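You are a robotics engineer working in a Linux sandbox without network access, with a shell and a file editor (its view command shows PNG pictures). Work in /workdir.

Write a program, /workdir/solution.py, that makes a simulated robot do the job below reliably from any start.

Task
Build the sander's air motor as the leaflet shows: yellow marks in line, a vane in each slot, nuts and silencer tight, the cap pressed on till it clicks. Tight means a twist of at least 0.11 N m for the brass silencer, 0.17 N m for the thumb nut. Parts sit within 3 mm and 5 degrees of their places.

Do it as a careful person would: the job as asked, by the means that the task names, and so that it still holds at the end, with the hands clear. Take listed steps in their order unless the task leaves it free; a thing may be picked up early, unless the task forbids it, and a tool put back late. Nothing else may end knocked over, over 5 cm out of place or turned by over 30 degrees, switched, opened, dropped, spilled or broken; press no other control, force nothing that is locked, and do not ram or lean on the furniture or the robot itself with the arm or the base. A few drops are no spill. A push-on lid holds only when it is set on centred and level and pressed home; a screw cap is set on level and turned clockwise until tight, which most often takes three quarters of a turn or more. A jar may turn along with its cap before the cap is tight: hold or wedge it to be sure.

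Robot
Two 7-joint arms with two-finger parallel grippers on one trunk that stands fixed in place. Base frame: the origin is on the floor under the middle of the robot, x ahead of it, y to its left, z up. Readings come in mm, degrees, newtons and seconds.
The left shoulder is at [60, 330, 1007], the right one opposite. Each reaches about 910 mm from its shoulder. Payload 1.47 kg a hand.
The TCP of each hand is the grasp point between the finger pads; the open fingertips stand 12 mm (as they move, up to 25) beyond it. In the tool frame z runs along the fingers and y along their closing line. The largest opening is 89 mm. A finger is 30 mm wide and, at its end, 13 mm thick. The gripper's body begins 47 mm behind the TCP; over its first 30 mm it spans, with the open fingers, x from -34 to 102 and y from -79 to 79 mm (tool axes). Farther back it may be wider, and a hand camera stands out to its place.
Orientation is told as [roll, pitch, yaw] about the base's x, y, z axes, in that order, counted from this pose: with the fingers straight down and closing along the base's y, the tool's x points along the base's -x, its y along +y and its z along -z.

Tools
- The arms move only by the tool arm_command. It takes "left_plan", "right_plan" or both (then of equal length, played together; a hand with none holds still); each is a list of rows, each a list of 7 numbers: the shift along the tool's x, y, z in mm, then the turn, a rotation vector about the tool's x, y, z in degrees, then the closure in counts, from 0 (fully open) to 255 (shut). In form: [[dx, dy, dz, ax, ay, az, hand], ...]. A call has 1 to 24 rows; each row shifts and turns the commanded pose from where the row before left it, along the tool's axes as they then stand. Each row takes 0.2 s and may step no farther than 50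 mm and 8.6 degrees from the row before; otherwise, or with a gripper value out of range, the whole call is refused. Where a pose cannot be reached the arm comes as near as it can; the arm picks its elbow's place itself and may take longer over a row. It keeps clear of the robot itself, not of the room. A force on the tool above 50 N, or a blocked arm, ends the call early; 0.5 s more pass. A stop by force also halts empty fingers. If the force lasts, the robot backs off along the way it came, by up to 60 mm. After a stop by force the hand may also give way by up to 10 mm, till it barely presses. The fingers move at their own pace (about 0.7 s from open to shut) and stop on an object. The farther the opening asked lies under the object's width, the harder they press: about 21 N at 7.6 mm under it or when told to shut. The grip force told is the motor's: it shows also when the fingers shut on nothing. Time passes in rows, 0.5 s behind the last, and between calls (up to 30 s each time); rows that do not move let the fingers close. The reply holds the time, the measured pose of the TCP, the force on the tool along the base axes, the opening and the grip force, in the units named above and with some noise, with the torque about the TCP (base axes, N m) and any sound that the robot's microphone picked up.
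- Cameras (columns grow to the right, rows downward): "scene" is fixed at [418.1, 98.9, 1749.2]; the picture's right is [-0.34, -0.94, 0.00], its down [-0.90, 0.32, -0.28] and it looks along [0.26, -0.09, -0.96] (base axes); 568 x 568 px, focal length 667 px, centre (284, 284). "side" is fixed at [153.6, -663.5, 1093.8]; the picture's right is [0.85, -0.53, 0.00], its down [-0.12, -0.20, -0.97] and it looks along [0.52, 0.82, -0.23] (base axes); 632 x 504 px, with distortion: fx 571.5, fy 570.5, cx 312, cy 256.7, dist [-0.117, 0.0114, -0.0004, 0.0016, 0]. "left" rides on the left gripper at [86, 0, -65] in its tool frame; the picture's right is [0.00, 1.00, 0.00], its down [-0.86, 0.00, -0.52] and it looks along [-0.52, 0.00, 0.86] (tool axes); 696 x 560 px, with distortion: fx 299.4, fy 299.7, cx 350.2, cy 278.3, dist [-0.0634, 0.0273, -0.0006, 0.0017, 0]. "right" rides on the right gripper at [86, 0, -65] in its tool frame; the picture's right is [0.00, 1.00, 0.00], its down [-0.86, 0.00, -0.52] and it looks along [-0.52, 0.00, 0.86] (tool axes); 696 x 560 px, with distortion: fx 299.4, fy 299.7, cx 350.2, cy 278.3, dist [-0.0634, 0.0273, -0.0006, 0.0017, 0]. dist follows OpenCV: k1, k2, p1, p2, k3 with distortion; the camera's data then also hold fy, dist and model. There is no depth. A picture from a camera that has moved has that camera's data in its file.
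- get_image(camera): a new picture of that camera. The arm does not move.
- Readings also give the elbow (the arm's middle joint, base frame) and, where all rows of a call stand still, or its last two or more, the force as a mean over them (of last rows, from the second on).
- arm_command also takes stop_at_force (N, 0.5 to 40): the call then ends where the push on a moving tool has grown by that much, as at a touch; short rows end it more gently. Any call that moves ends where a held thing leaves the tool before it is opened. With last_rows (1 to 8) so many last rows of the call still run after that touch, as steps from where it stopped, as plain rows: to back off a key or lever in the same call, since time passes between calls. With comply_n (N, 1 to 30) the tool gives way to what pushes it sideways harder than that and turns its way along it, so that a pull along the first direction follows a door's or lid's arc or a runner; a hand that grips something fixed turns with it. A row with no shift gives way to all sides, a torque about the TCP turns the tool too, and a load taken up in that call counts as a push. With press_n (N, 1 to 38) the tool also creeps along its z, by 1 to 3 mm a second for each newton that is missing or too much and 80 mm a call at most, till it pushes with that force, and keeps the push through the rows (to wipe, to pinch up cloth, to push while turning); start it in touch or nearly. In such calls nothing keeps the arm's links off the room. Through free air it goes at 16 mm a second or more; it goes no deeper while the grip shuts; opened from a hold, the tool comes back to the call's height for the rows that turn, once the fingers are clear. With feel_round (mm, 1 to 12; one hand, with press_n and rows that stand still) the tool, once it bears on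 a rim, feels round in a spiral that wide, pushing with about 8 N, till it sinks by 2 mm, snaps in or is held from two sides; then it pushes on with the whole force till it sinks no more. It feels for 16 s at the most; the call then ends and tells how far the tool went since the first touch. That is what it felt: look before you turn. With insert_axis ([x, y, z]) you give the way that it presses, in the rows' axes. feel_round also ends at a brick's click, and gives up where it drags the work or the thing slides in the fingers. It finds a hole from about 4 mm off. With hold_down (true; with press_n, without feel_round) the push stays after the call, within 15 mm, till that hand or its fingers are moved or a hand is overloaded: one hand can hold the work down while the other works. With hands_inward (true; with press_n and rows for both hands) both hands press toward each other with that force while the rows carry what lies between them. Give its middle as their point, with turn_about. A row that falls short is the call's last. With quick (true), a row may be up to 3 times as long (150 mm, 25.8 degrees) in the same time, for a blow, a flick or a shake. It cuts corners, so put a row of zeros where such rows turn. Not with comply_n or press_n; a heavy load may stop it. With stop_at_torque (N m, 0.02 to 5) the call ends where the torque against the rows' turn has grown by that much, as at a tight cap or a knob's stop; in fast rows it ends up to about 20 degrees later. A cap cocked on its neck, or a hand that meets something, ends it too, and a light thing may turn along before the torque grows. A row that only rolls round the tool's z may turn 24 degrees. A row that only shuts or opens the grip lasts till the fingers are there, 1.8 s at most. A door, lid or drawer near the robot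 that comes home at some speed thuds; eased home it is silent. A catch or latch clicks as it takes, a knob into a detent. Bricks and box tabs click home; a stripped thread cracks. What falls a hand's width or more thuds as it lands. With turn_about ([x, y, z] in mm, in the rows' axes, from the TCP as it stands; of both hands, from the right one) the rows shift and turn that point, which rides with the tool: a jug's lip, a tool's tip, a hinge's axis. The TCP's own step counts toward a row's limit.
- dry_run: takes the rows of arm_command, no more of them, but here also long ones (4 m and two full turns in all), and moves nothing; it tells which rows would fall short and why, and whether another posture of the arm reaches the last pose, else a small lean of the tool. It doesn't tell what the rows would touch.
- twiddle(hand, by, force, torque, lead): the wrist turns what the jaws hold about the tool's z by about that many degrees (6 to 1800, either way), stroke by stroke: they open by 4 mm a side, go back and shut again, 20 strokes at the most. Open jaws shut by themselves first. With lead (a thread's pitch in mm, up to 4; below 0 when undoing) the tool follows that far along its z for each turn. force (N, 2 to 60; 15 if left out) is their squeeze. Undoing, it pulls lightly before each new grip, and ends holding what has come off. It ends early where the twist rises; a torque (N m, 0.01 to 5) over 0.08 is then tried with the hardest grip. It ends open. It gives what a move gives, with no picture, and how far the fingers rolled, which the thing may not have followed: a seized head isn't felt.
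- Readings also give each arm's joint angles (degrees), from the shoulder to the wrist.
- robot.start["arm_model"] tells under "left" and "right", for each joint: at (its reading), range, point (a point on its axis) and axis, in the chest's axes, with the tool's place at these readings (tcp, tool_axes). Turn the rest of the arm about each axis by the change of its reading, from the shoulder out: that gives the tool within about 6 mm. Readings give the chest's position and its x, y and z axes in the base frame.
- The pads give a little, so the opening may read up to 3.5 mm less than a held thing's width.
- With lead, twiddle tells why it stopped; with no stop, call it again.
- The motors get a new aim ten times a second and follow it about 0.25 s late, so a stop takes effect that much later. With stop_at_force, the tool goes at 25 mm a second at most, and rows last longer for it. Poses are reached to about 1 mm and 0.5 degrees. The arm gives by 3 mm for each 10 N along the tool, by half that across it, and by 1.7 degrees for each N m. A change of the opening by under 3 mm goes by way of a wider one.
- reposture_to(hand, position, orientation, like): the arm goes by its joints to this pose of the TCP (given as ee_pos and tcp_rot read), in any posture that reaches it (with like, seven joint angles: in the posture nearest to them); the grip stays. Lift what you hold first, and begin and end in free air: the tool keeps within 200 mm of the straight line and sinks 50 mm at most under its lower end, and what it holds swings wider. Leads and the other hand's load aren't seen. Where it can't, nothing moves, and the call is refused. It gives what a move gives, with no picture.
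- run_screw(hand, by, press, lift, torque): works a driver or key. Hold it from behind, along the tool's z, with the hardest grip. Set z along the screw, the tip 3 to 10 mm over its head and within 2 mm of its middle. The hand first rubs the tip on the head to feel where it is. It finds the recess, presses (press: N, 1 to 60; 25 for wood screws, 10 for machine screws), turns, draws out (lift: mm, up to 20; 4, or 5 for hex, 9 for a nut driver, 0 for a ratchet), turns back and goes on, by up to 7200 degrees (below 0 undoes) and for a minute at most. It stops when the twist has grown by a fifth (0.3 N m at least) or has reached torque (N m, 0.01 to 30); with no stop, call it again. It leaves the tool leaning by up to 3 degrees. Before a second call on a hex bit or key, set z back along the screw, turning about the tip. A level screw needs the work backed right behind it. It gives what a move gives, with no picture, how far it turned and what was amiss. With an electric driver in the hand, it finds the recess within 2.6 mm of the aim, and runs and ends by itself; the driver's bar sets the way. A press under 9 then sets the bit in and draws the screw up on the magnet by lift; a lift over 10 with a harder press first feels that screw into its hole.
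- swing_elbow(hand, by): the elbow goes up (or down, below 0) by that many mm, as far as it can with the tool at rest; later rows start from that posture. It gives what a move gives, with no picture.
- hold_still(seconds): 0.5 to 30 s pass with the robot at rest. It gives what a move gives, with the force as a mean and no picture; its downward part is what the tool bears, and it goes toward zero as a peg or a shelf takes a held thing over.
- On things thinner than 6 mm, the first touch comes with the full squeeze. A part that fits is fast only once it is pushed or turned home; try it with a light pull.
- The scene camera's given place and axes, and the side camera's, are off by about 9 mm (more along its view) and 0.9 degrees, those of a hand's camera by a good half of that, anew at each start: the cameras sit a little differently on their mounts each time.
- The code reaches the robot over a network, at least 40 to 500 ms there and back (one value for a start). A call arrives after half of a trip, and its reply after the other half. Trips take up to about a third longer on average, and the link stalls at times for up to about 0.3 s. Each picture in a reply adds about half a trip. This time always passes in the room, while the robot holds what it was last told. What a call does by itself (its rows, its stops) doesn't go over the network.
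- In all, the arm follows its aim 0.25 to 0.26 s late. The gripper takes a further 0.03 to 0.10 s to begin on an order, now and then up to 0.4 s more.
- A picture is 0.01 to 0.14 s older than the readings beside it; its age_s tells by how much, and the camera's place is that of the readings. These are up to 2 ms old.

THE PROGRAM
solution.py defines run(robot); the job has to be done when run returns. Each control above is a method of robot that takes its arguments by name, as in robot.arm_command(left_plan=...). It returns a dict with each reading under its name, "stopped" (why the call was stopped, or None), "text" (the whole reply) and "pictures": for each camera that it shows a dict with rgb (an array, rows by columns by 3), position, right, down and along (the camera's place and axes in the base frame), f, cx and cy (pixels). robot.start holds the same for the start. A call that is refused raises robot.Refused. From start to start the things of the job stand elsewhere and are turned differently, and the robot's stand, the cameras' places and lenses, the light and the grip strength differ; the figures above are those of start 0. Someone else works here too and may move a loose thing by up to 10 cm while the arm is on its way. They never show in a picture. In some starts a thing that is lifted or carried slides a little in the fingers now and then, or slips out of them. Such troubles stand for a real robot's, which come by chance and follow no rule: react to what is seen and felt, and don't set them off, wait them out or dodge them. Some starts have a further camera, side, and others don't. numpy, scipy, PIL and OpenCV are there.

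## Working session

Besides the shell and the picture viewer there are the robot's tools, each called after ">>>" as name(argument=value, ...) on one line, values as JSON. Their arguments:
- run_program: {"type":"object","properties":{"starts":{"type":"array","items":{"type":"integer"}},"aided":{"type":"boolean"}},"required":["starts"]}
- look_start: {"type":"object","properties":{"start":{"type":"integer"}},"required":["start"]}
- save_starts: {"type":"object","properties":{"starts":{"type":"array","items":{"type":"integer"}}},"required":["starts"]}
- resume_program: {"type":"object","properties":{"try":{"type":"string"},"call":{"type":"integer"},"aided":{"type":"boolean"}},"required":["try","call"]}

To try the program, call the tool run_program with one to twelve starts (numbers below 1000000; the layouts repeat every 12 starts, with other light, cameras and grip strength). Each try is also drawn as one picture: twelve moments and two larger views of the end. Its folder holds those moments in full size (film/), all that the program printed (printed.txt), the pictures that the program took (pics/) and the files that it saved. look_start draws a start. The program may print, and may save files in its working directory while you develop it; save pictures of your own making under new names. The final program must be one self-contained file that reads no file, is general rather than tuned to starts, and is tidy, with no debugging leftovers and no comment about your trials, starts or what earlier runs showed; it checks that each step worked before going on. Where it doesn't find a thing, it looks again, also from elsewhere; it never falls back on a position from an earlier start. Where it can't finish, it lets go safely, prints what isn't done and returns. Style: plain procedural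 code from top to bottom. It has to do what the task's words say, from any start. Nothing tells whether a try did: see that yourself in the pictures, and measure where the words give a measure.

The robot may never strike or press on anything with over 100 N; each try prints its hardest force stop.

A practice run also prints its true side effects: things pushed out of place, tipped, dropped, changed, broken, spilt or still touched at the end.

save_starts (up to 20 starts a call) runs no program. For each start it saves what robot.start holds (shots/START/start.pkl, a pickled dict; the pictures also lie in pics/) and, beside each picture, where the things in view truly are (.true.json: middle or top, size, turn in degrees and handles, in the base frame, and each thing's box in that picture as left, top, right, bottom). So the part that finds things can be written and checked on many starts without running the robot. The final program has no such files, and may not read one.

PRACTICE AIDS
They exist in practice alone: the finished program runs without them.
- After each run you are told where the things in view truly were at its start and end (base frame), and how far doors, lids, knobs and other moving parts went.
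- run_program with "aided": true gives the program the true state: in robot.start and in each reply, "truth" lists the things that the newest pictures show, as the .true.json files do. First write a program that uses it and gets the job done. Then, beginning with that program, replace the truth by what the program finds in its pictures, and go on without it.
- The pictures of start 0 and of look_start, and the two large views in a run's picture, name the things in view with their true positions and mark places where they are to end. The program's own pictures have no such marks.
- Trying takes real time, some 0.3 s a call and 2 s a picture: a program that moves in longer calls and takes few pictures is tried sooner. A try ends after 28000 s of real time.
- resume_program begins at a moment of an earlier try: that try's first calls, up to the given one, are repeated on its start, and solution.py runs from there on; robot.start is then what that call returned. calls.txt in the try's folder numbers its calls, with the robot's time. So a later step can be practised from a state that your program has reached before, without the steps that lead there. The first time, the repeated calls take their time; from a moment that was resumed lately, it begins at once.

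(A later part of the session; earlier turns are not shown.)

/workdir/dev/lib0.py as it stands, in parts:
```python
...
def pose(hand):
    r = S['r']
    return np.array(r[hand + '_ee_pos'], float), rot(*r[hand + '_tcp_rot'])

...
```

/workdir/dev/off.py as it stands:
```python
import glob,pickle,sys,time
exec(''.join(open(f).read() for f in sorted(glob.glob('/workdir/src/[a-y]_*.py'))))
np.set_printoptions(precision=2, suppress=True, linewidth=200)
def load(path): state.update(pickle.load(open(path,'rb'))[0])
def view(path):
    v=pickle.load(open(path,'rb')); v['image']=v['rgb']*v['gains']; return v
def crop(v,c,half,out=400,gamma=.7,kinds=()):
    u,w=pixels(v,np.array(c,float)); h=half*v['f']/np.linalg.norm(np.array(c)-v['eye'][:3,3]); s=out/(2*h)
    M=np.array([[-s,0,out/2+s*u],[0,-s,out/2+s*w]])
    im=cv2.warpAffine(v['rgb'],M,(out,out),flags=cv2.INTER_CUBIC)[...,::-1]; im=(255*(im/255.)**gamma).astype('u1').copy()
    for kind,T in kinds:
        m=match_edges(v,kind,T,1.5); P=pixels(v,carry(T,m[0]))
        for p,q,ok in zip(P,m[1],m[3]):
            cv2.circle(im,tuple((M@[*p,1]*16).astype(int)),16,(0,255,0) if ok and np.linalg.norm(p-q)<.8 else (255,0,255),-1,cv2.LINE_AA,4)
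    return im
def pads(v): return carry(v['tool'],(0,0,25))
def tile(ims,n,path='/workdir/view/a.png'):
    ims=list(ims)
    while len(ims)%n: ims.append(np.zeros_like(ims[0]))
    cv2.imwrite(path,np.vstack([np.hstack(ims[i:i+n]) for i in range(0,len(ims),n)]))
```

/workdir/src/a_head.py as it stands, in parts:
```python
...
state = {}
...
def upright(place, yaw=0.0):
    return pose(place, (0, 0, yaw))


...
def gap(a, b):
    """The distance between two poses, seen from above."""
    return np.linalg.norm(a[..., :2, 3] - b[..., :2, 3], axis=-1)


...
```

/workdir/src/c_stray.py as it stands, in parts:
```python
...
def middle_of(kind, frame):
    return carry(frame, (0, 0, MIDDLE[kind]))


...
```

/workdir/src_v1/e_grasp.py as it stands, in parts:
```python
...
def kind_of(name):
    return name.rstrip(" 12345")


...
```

```bash
cd /workdir && for s in 8 9; do sed -n '/== lower bearing/,/Traceback/p' runs/027_start$s/log.txt | grep -v "score\|survey" | cut -c1-200; echo; done; sed -n '/^3[3-9] \|^4[0-3] /p;/^6[0-9] /p' runs/027_start8/trace.txt | cut -c1-250
```

```text
== lower bearing
  bearing 2 seen 0.99 off 0.9 [565.4  102.72 739.9 ] [ 0. -0. -0.]
  grasp bearing 2 left w 32.0 cost 4 lean 0 droop 0.64 roll 99 -> lean 0 droop 0.87 roll 98 tilt 0 at [680.  60. 776.]
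  down [-0.4   0.48  0.06] [-0.2  0.4 -0.1] [9.8, 32.8, 15.7, 108.1, -13.1, 41.0, -71.9]
lower bearing: the bearing slipped in the fingers; trying again
  examined bearing 2 tilt 4 middle [546.72 103.81 742.56] [546.7  103.43 737.57] [-4.3  1.  16.7]
  bearing 2 seen 0.60 off 1.9 [546.49 101.52 737.56] [-4.3  1.  16.7]
  grasp bearing 2 left w 32.0 cost 5 lean 4 droop 0.58 roll 295 -> lean 0 droop 0.87 roll 293 tilt 0 at [680.  60. 776.]
  down [-0.95  0.79  0.48] [-0.5 -0.2  0.5] [32.2, 28.9, -8.7, 114.4, 14.2, 36.3, 104.8]
  TRUE 56 bearing 2 [-0.2  1.2  2.3] tool [ 1.2 -0.2 -2.3] tilt 5 w 32.0
  lower (0, 0) False F [ 0.5  0.5 -0.2] [-0.25  0.5   6.63] [-0.3 -0.1  0. ]
  TRUE 59 bearing 2 [0.2 0.7 2.3] tool [ 0.7  0.2 -2.4] tilt 4 w 32.0
  touch left 10.201247472125715 [-1.1  0.2  1.1]
  pressed 9.401247472125647 [-7.3  2.4 14.6] 
  bearing seated 0.53 [-0.84 -6.4   0.  ] [ 0. -0. -0.]
  bearing seated 0.26 [-1.09 -3.98  0.  ] [ 0.  0. -0.]
  bearing seated 0.62 [-1.43 -0.03  0.  ] [ 0.  0. -0.]
Traceback (most recent call last):

== lower bearing
  bearing 1 seen 1.00 off 0.5 [618.96 303.98 739.95] [-0. -0.  0.]
  grasp bearing 1 left w 32.0 cost 4 lean 0 droop 0.65 roll 93 -> lean 0 droop 0.87 roll 99 tilt 0 at [681.  60. 776.]
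  down [-0.26  0.82 -0.28] [-0.4  0.2 -0.1] [-15.5, 34.5, 19.9, 106.3, -16.9, 42.2, -76.0]
  not held 0.0
lower bearing: the bearing could not be gripped; trying again
  bearing 1 seen 1.00 off 1.6 [574.04 392.15 739.95] [-0. -0.  0.]
  grasp bearing 1 left w 32.0 cost 4 lean 0 droop 0.59 roll 98 -> lean 0 droop 0.87 roll 99 tilt 0 at [681.  60. 776.]
  down [ 1.36 -0.65  0.12] [0.6 0.2 0.4] [-23.4, 27.8, 17.1, 116.8, -13.0, 37.2, -72.8]
lower bearing: the bearing slipped in the fingers; trying again
  examined bearing 1 tilt 3 middle [571.7  392.13 742.84] [571.66 391.85 737.85] [  -1.4   -4.5 -162.4]
  bearing 1 seen 0.97 off 1.1 [572.19 390.84 737.85] [  -1.4   -4.4 -162.4]
  grasp bearing 1 left w 32.0 cost 5 lean 3 droop 0.60 roll 279 -> lean 0 droop 0.87 roll 279 tilt 0 at [681.  60. 776.]
  down [-0.14  0.34 -0.34] [-0.2  0.3  0.1] [-3.4, 27.1, -4.6, 116.6, 8.5, 37.8, 93.5]
  TRUE 64 bearing 1 [0.3 0.4 2.7] tool [ 0.4  0.1 -2.7] tilt 3 w 31.7
  lower (0, 0) False F [ 0.1  0.  -0.6] [0.33 0.05 7.39] [ 0.2  0.2 -0. ]
  TRUE 67 bearing 1 [0.1 0.3 2.6] tool [ 0.3  0.  -2.6] tilt 3 w 31.7
  touch left 9.904095265408387 [-0.4  0.2  0.3]
  pressed 7.904095265408387 [-6.7  3.9 14.6] 
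  bearing seated 0.49 [-0.05  6.    0.  ] [-0. -0. -0.]
  bearing seated 0.26 [-0.96  2.3   0.  ] [-0.  0. -0.]
  bearing seated 0.54 [ 1.69  0.7  -0.  ] [-0. -0.  0.]
Traceback (most recent call last):

33 99.4 arm_com l 16  [566.0, 102.0, 807.6] [0.2, -0.1, 75.1] F [0.2, -0.4, -0.1] T [0.02, -0.01, 0.02] w 62.4 0.1 J [9, 29, 17, 107, -11, 46, -73] 
35 102.8 arm_com l 2  [565.0, 103.3, 792.4] [0.1, -0.1, 75.0] F [0.3, -0.3, -1.0] T [0.02, -0.02, 0.0] w 46.5 0.0 J [9, 30, 16, 108, -12, 44, -73] 
36 104.9 arm_com l 6 {'stop_at_force': 6} [565.0, 103.2, 768.8] [0.1, -0.1, 75.1] F [-0.2, 0.4, -0.1] T [0.0, 0.0, 0.01] w 46.5 0.0 J [10, 33, 16, 108, -13, 41, -72] 
37 106.2 arm_com l 1  [565.0, 103.1, 769.0] [0.1, -0.1, 75.1] F [0.2, 0.7, -0.3] T [0.01, 0.04, 0.04] w 31.5 27.9 J [10, 33, 16, 108, -13, 41, -72] 
38 107.8 arm_com l 3  [565.3, 103.1, 798.8] [0.1, -0.1, 75.1] F [-0.3, -1.7, 0.0] T [0.0, 0.02, 0.01] w 31.5 27.4 J [9, 30, 17, 108, -12, 45, -73] 
39 110.2 arm_com l 13  [589.1, 94.6, 889.9] [0.3, -0.1, 75.1] F [-0.2, -0.1, -0.6] T [0.0, 0.0, 0.04] w 0.0 21.6 J [8, 26, 19, 96, -10, 59, -75] stopped in row 8 (left hand): the held thing left the tool; the comman
40 111.3 arm_com l 1  [588.8, 95.1, 891.4] [0.1, -0.1, 75.1] F [0.6, -0.1, 0.8] T [0.03, -0.03, -0.02] w 0.0 21.5 J [8, 26, 19, 96, -10, 59, -75] 
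41 115.0 arm_com l 13  [401.8, 470.9, 997.8] [-0.1, 0.2, 119.9] F [0.5, 0.1, 0.3] T [-0.01, 0.0, 0.02] w 0.0 22.1 J [-18, -21, -4, 132, -2, 68, -81] 
43 122.3 arm_com l 17  [548.3, 102.5, 824.8] [-0.2, -0.4, 25.2] F [-0.3, 0.3, -0.4] T [-0.03, -0.02, -0.02] w 88.5 0.0 J [11, 24, 15, 112, -9, 46, -124] 
60 155.3 arm_com l 1  [679.9, 61.5, 804.1] [0.1, -0.3, -90.1] F [-0.4, 0.0, -0.9] T [0.0, -0.03, 0.02] w 40.1 0.0 J [30, 52, -10, 68, 9, 61, 109] 
61 156.9 arm_com l 3  [679.9, 61.2, 833.7] [0.1, -0.4, -90.1] F [-0.3, 0.3, -0.3] T [0.01, -0.02, -0.02] w 40.1 0.1 J [30, 50, -10, 66, 9, 65, 109] 
62 158.4 arm_com l 2  [679.4, 60.4, 816.1] [-0.3, 0.3, -90.1] F [0.4, -0.8, -0.7] T [0.03, -0.02, 0.05] w 0.0 22.6 J [30, 52, -10, 66, 9, 64, 109] 
63 160.3 arm_com l 10 {'stop_at_force': 4} [679.8, 60.0, 812.6] [-0.3, 0.3, -90.1] F [-1.1, 0.2, 1.1] T [0.0, 0.02, 0.0] w 0.0 22.7 J [30, 52, -10, 66, 9, 63, 109] stopped in row 5 (left hand): the force on the tool changed by as much
64 163.2 arm_com l 10 {'press_n': 15} [680.3, 60.2, 811.8] [0.0, 0.1, -90.1] F [-7.3, 2.4, 14.6] T [0.22, 0.26, -0.01] w 0.0 22.7 J [30, 52, -10, 66, 9, 63, 109] 
65 164.7 arm_com l 3  [679.2, 60.9, 830.4] [-0.1, -0.1, -90.1] F [0.1, -1.1, -0.2] T [0.02, -0.03, -0.05] w 0.0 23.0 J [30, 50, -10, 66, 9, 65, 109] 
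67 166.9 arm_com l 1  [680.1, 59.9, 825.2] [-0.2, -0.1, -93.7] F [0.2, -0.8, 0.0] T [0.02, -0.04, 0.0] w 88.8 0.1 J [29, 51, -10, 66, 8, 64, 106] 
69 172.5 arm_com l 20  [679.4, 60.4, 874.7] [0.0, 0.0, 146.4] F [-0.3, 0.0, -0.1] T [0.0, -0.01, -0.01] w 88.8 0.0 J [18, 48, 10, 63, -8, 70, -6] 
```

```bash
cd /workdir && export OMP_NUM_THREADS=1 && grep -B9 "examined bearing" runs/027_start8/log.txt | cut -c1-120; cat > dev/case.py <<'E'
exec(open('/workdir/dev/off.py').read())
import re
show=lambda *a:None
def case(d,name,k=0):
    """state as it was at the k-th examine of name; gives the three views"""
    d='/workdir/runs/'+d+'/'
    log=open(d+'log.txt').read(); m=list(re.finditer(r'examined '+name+r' tilt.*\] \[(.*?)\] \[(.*?)\]',log))
    at=m[k].start() if m else len(log)
    saved=re.findall(r'SAVED (\d+) call (\d+)',log[:at])[-1]; load(d+f'state_{saved[0]}.pkl')
    frame=pose(*[[float(x) for x in g.split()] for g in m[k].groups()]) if m else None
    vs=[view(p) for p in sorted(glob.glob(d+'v*.pkl')) if int(p[-8:-4])>int(saved[1])][:60]
    vs=[v for v in vs if name not in v['things'] and 'tool' in v and not v['held'] and v['opening']>80]
    if frame is not None: vs=[v for v in vs if gap(v['tool'],frame)<90]
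    state['things']=dict(vs[0]['things'])
    return vs[:3],frame
E
cat > dev/q.py <<'E'
exec(open('/workdir/dev/case.py').read())
ims=[]
for d,n in [('027_start8','bearing 2'),('027_start3','rotor'),('027_start7','vane 4'),('027_start1','cap')]:
    vs,f=case(d,n); k=kind_of(n)
    g=upright((*f[:2,3],state['bench'])) if k=='bearing' else f
    for v in vs[:2]: ims.append(crop(v,middle_of(k,f),30 if k=='bearing' else 75,300,kinds=[('fallen '+k,g)]))
tile(ims,4)
E
python3 dev/q.py
```

```text
  survey cap [ 686.   -318.75  739.9 ] [0. 0. 0.]
    bearing (0, 0, 0) 1 score 8 iou 0.85 share 0.46 of 180 tilt 0 low 739.9
    bearing (0, 0, 0) 1 score 6 iou 0.85 share 0.44 of 180 tilt 0 low 739.9
    bearing (0, 0, 0) 0.75 score 13 iou 0.83 share 0.52 of 180 tilt 4 low 736.4
    bearing (0, 0, 0) 0.75 score 13 iou 0.83 share 0.52 of 180 tilt 4 low 736.4
    bearing (0, 90, 0) 1 score -20 iou 0.56 share 0.20 of 180 tilt 90 low 739.9
    bearing (0, 90, 0) 1 score -18 iou 0.56 share 0.22 of 180 tilt 90 low 739.9
    bearing (0, 90, 0) 0.75 score -8 iou 0.69 share 0.32 of 180 tilt 87 low 730.3
    bearing (0, 90, 0) 0.75 score -3 iou 0.68 share 0.37 of 180 tilt 91 low 730.2
  examined bearing 2 tilt 4 middle [546.72 103.81 742.56] [546.7  103.43 737.57] [-4.3  1.  16.7]
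```

View /workdir/view/a.png

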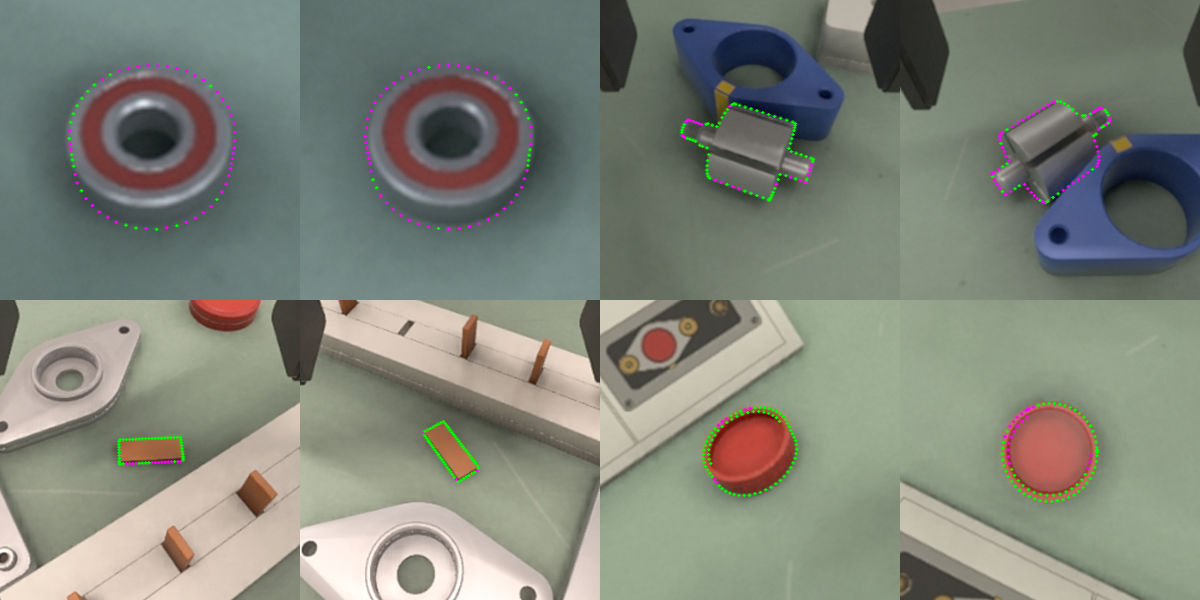

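```bash
cd /workdir; wc -l src/*.py; cat src/a_head.py src/b_spot.py
```

```text
   90 src/a_head.py
  163 src/b_spot.py
  288 src/c_fit.py
  121 src/c_stray.py
  327 src/d_move.py
  342 src/e_grasp.py
  268 src/f_handle.py
  227 src/g_steps.py
 1826 total
"""Builds the sander's air motor: bearing, rotor, cylinder, five vanes, end plate,
bearing, two thumb nuts, dust cap and silencer, in the leaflet's order.

Lengths are in mm, angles in degrees, forces in N. A pose is a 4 x 4 matrix. A part's
own frame has its origin in the middle of its foot and z up.
"""
import cv2
import numpy as np
from scipy.spatial.transform import Rotation

HANDS = ("left", "right")
OTHER = {"left": "right", "right": "left"}
SIDE = {"left": 1, "right": -1}

# The housing's frame lies in its top face, on the motor's axis; the yellow mark is at -x.
BENCH_Z = 740.0
HOUSING_HEIGHT = 38.0
STUD_Y = (45.0, -45.0)
STUD_TOP = 51.0
PORT_Y = -93.8
ROTOR_Z, PLATE_Z, NUT_Z, CAP_Z, SILENCER_Z = -21.8, 32.0, 42.0, 42.0, -7.0  # the feet of seated parts
NUT_PITCH, SILENCER_PITCH = 1.0, 1.34
THREAD_START = 6.3  # how high over its seat a nut or the silencer rests before it is turned
NUT_TORQUE, SILENCER_TORQUE = 0.24, 0.17  # N m, with a margin over the 0.17 and 0.11 that count as tight
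VANE_PITCH = 38.3
ATTEMPTS = 8  # at each step
SEEN = 0.42  # the share of a part's edges that must show where it is believed to be

# What the program knows about the robot and the room; filled in as it goes.
state = {}


class Trouble(Exception):
    """A step cannot be done."""


class Mishap(Trouble):
    """An attempt at a step went wrong; another one may work."""


# ---------------------------------------------------------------- poses

def pose(place=(0, 0, 0), turn=(0, 0, 0)):
    """The pose with this origin and this rotation vector."""
    result = np.eye(4)
    result[:3, :3] = Rotation.from_rotvec(turn, degrees=True).as_matrix()
    result[:3, 3] = place
    return result


def upright(place, yaw=0.0):
    return pose(place, (0, 0, yaw))


def raised(frame, height):
    return pose((0, 0, height)) @ frame


def inverse(frame):
    return np.linalg.inv(frame)


def carry(frame, points):
    """Points of a frame, told in the frame that it stands in."""
    return np.asarray(points, float) @ frame[:3, :3].T + frame[:3, 3]


def turn_of(frame):
    return Rotation.from_matrix(frame[:3, :3]).as_rotvec(degrees=True)


def yaw_of(frame):
    return np.degrees(np.arctan2(frame[1, 0] - frame[0, 1], frame[0, 0] + frame[1, 1]))


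def tilt_of(frame):
    return np.degrees(np.arccos(np.clip(frame[..., 2, 2], -1, 1)))


def gap(a, b):
    """The distance between two poses, seen from above."""
    return np.linalg.norm(a[..., :2, 3] - b[..., :2, 3], axis=-1)


def wrap(angle, period=360.0):
    return (angle + period / 2) % period - period / 2


FINGERS_DOWN = pose(turn=(0, 180, 0))


# ---------------------------------------------------------------- pictures

def camera_pose(picture):
    result = np.eye(4)
    result[:3] = np.transpose([picture[key] for key in ("right", "down", "along", "position")])
    result[:3, :3] = Rotation.from_matrix(result[:3, :3]).as_matrix()
    return result


def pixels(view, points):
    """Where points of the base frame lie in a view."""
    local = (points - view["eye"][:3, 3]) @ view["eye"][:3, :3]
    depth = np.maximum(local[..., 2], 1.0)
    x, y = np.clip(local[..., 0] / depth, -2, 2), np.clip(local[..., 1] / depth, -2, 2)
    k1, k2, p1, p2, k3 = view.get("dist", np.zeros(5))
    r = x * x + y * y
    scale = 1 + r * (k1 + r * (k2 + r * k3))
    u = x * scale + 2 * p1 * x * y + p2 * (r + 2 * x * x)
    v = y * scale + 2 * p2 * x * y + p1 * (r + 2 * y * y)
    return np.stack([view["f"] * u + view["cx"], view.get("fy", view["f"]) * v + view["cy"]], -1)


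def colours(view, places, method=cv2.INTER_LINEAR):
    """A view's colours at a two-dimensional array of pixel places."""
    return cv2.remap(view["image"], places.astype(np.float32), None, method)


def from_above(view, xs, ys, z):
    """The level plane at height z as a view shows it; rows run along x, columns along y."""
    x, y = np.meshgrid(xs, ys, indexing="ij")
    return colours(view, pixels(view, np.stack([x, y, np.full_like(x, z)], -1)))


def white_balance(view):
    """Channel gains that give the bench mat, which fills most of a view, its true green."""
    found = from_above(view, np.arange(500, 850, 5.0), np.arange(-350, 350, 5.0), BENCH_Z).reshape(-1, 3)
    found = found[found.sum(1) > 120]
    return (np.array([102, 120, 106.5]) / np.median(found, 0)).astype(np.float32)


def ramp(value, zero, one):
    return np.clip((value - zero) / (one - zero), 0, 1)


def materials(image):
    """How much each pixel looks like each material, from 0 to 1."""
    level = np.log(np.maximum(image, 0) + 6)
    red, blue = level[..., 0] - level[..., 1], level[..., 2] - level[..., 1]
    light = level.mean(-1) - np.log(115.0)
    seen = ramp(light, -2.4, -1.8)
    grey = ramp(np.hypot(red, blue + 0.01), 0.14, 0.07)
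    return {
        "mat": ramp(np.hypot(red + 0.16, blue + 0.11), 0.14, 0.07) * ramp(light, -1.2, -0.8),
        "grey": grey * ramp(light, -0.9, -0.5),
        "steel": ramp(np.hypot(red, blue), 0.13, 0.07) * ramp(light, -1.7, -1.3),
        "white": grey * ramp(light, -0.2, 0.1),
        "dark": ramp(light, -0.15, -0.5) * ramp(np.hypot(red, blue), 0.5, 0.3) * ramp(light, -2.9, -2.7),
        "red": ramp(red, 0.5, 0.75) * ramp(blue, -0.45, -0.3) * seen,
        "reddish": ramp(red, 0.02, 0.2) * ramp(red + 0.8 * blue, -0.02, 0.1) * seen,
        "brown": (ramp(red, 0.05, 0.2) * ramp(blue + 0.2 * red, 0, -0.08) * ramp(blue + 1.2 * red, -0.25, -0.12)
                  * ramp(light, -1.5, -1.1)),
        "brass": ramp(blue, -0.25, -0.45) * ramp(red, 0.7, 0.5) * ramp(red, -0.05, 0.05) * seen,
        "blue": ramp(blue, 0.2, 0.4) * seen,
    }


# ---------------------------------------------------------------- finding things by colour

def circle(radius, centre=(0, 0), count=24):
    angle = np.arange(count) * 2 * np.pi / count
    return np.stack([np.cos(angle), np.sin(angle)], 1) * radius + centre


def disc(radius, centre=(0, 0)):
    return np.vstack([circle(radius, centre, 12), circle(radius / 2, centre, 6)])


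def box(half_x, half_y, centre=(0, 0), count=10):
    s = np.linspace(-1, 1, count)
    one = np.ones(count)
    sides = [(s, one), (s, -one), (one, s), (-one, s)]
    return np.vstack([np.stack(side, 1) for side in sides]) * (half_x, half_y) + centre


def flange(grow=0.0):
    """Points and outward normals round the outline of the cylinder and the end plate."""
    slope = np.degrees(np.arcsin((29.35 - 9.85) / 45))
    points, normals = [], []
    for angle, share in [(7, 0), (19, 0), (45, 1), (75, 1)] + [(slope, s) for s in np.arange(0.08, 1, 0.14)]:
        normal = np.array([np.cos(np.radians(angle)), np.sin(np.radians(angle))])
        point = normal * (29.35 - 19.5 * share + grow) + (0, 45 * share)
        for mirror in ((1, 1), (-1, 1), (1, -1), (-1, -1)):
            points.append(point * mirror)
            normals.append(normal * mirror)
    return np.array(points), np.array(normals)


def pattern(kind):
    """A thing seen from above: its height, its period in yaw and its patches of material."""
    if kind == "bearing":
        return 10, 0, [("reddish", circle(11)), ("mat", circle(22)), ("not red", disc(4))]
    if kind == "cap":
        return 13, 0, [("red", disc(19)), ("mat", circle(29))]
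    if kind == "nut":
        return 15, 0, [("brass", disc(9)[:12]), ("mat", circle(19))]
    if kind == "cylinder":
        return 32, 360, [("blue", flange(-3)[0]), ("not blue", flange(7)[0]),
                         ("marked", disc(2, (-25.5, 0)))]
    if kind == "plate":
        return 10, 180, [("grey", flange(-3)[0]), ("mat", flange(6)[0])]
    if kind == "housing":
        return HOUSING_HEIGHT, 360, [("dark", box(29, 81, (0, -26))), ("not dark", box(42, 96, (0, -26))),
                                     ("marked", disc(2, (-32, 0)))]
    if kind == "vane block":
        return 20, 180, [("white", box(19, 95, count=20)), ("mat", box(31, 107, count=20))]
    return 32, 360, [("grey", box(27, 55)), ("not white", box(40, 68)), ("brass", disc(7, (0, -34)))]


def spot(view, kind, near=None, within=600.0, count=1):
    """The best matches for a thing in a view, as (score, pose), the best one first."""
    height, period, patches = pattern(kind)
    step, rim = 1.5, 90
    low, high = np.array([440.0, -480.0]), np.array([1000.0, 480.0])
    if near is not None:
        low, high = near[:2, 3] - within, near[:2, 3] + within
    xs, ys = (np.arange(a - rim * step, b + rim * step, step) for a, b in zip(low, high))
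    maps = materials(from_above(view, xs, ys, state["bench"] + height))
    maps["marked"] = 0.3 + 0.7 * maps["brass"]
    layers = [1 - maps[name[4:]] if name.startswith("not ") else maps[name] for name, _ in patches]
    layers = [cv2.GaussianBlur(layer, (0, 0), 0.7).ravel() for layer in layers]

    def best_of(rows, columns, yaws):
        scores = np.ones((len(rows), len(yaws)))
        for index, yaw in enumerate(yaws):
            live = np.arange(len(rows))
            for layer, (_, points) in zip(layers, patches):
                cells = np.rint(points @ upright((0, 0, 0), yaw)[:2, :2].T / step).astype(int)
                places = (rows * len(ys) + columns)[live, None] + cells @ (len(ys), 1)
                scores[live, index] *= layer[places].mean(1)
                live = live[scores[live, index] > 0.25]
        return scores.max(1), yaws[scores.argmax(1)]

    stride = 3 if period else 1
    rows, columns = (a.ravel() for a in np.mgrid[rim:len(xs) - rim:stride, rim:len(ys) - rim:stride])
    promise = cv2.blur(layers[0].reshape(len(xs), -1), (25, 25))[rows, columns] + 1e-6
    keep = promise >= min(0.05, promise.max())
    rows, columns = rows[keep], columns[keep]
    scores, yaws = best_of(rows, columns, np.arange(0, max(period, 1), 7.5))
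    scores[scores <= 0.25] = 0
    found = []
    for _ in range(count):
        at = scores.argmax()
        near_rows, near_columns = (a.ravel() for a in np.mgrid[-4:5, -4:5])
        near_rows = np.clip(near_rows + rows[at], rim, len(xs) - rim - 1)
        near_columns = np.clip(near_columns + columns[at], rim, len(ys) - rim - 1)
        fine, fine_yaws = best_of(near_rows, near_columns, yaws[at] + np.arange(-9, 10, 1.5) * (period > 0))
        top = fine >= 0.97 * fine.max()
        place = (xs[near_rows[top]].mean(), ys[near_columns[top]].mean(), state["bench"])
        found.append((fine.max() * (scores[at] > 0), upright(place, wrap(fine_yaws[top].mean(), period or 1))))
        scores[np.hypot(rows - rows[at], columns - columns[at]) * step < 24] = 0
    return sorted(found, key=lambda match: -match[0])
```

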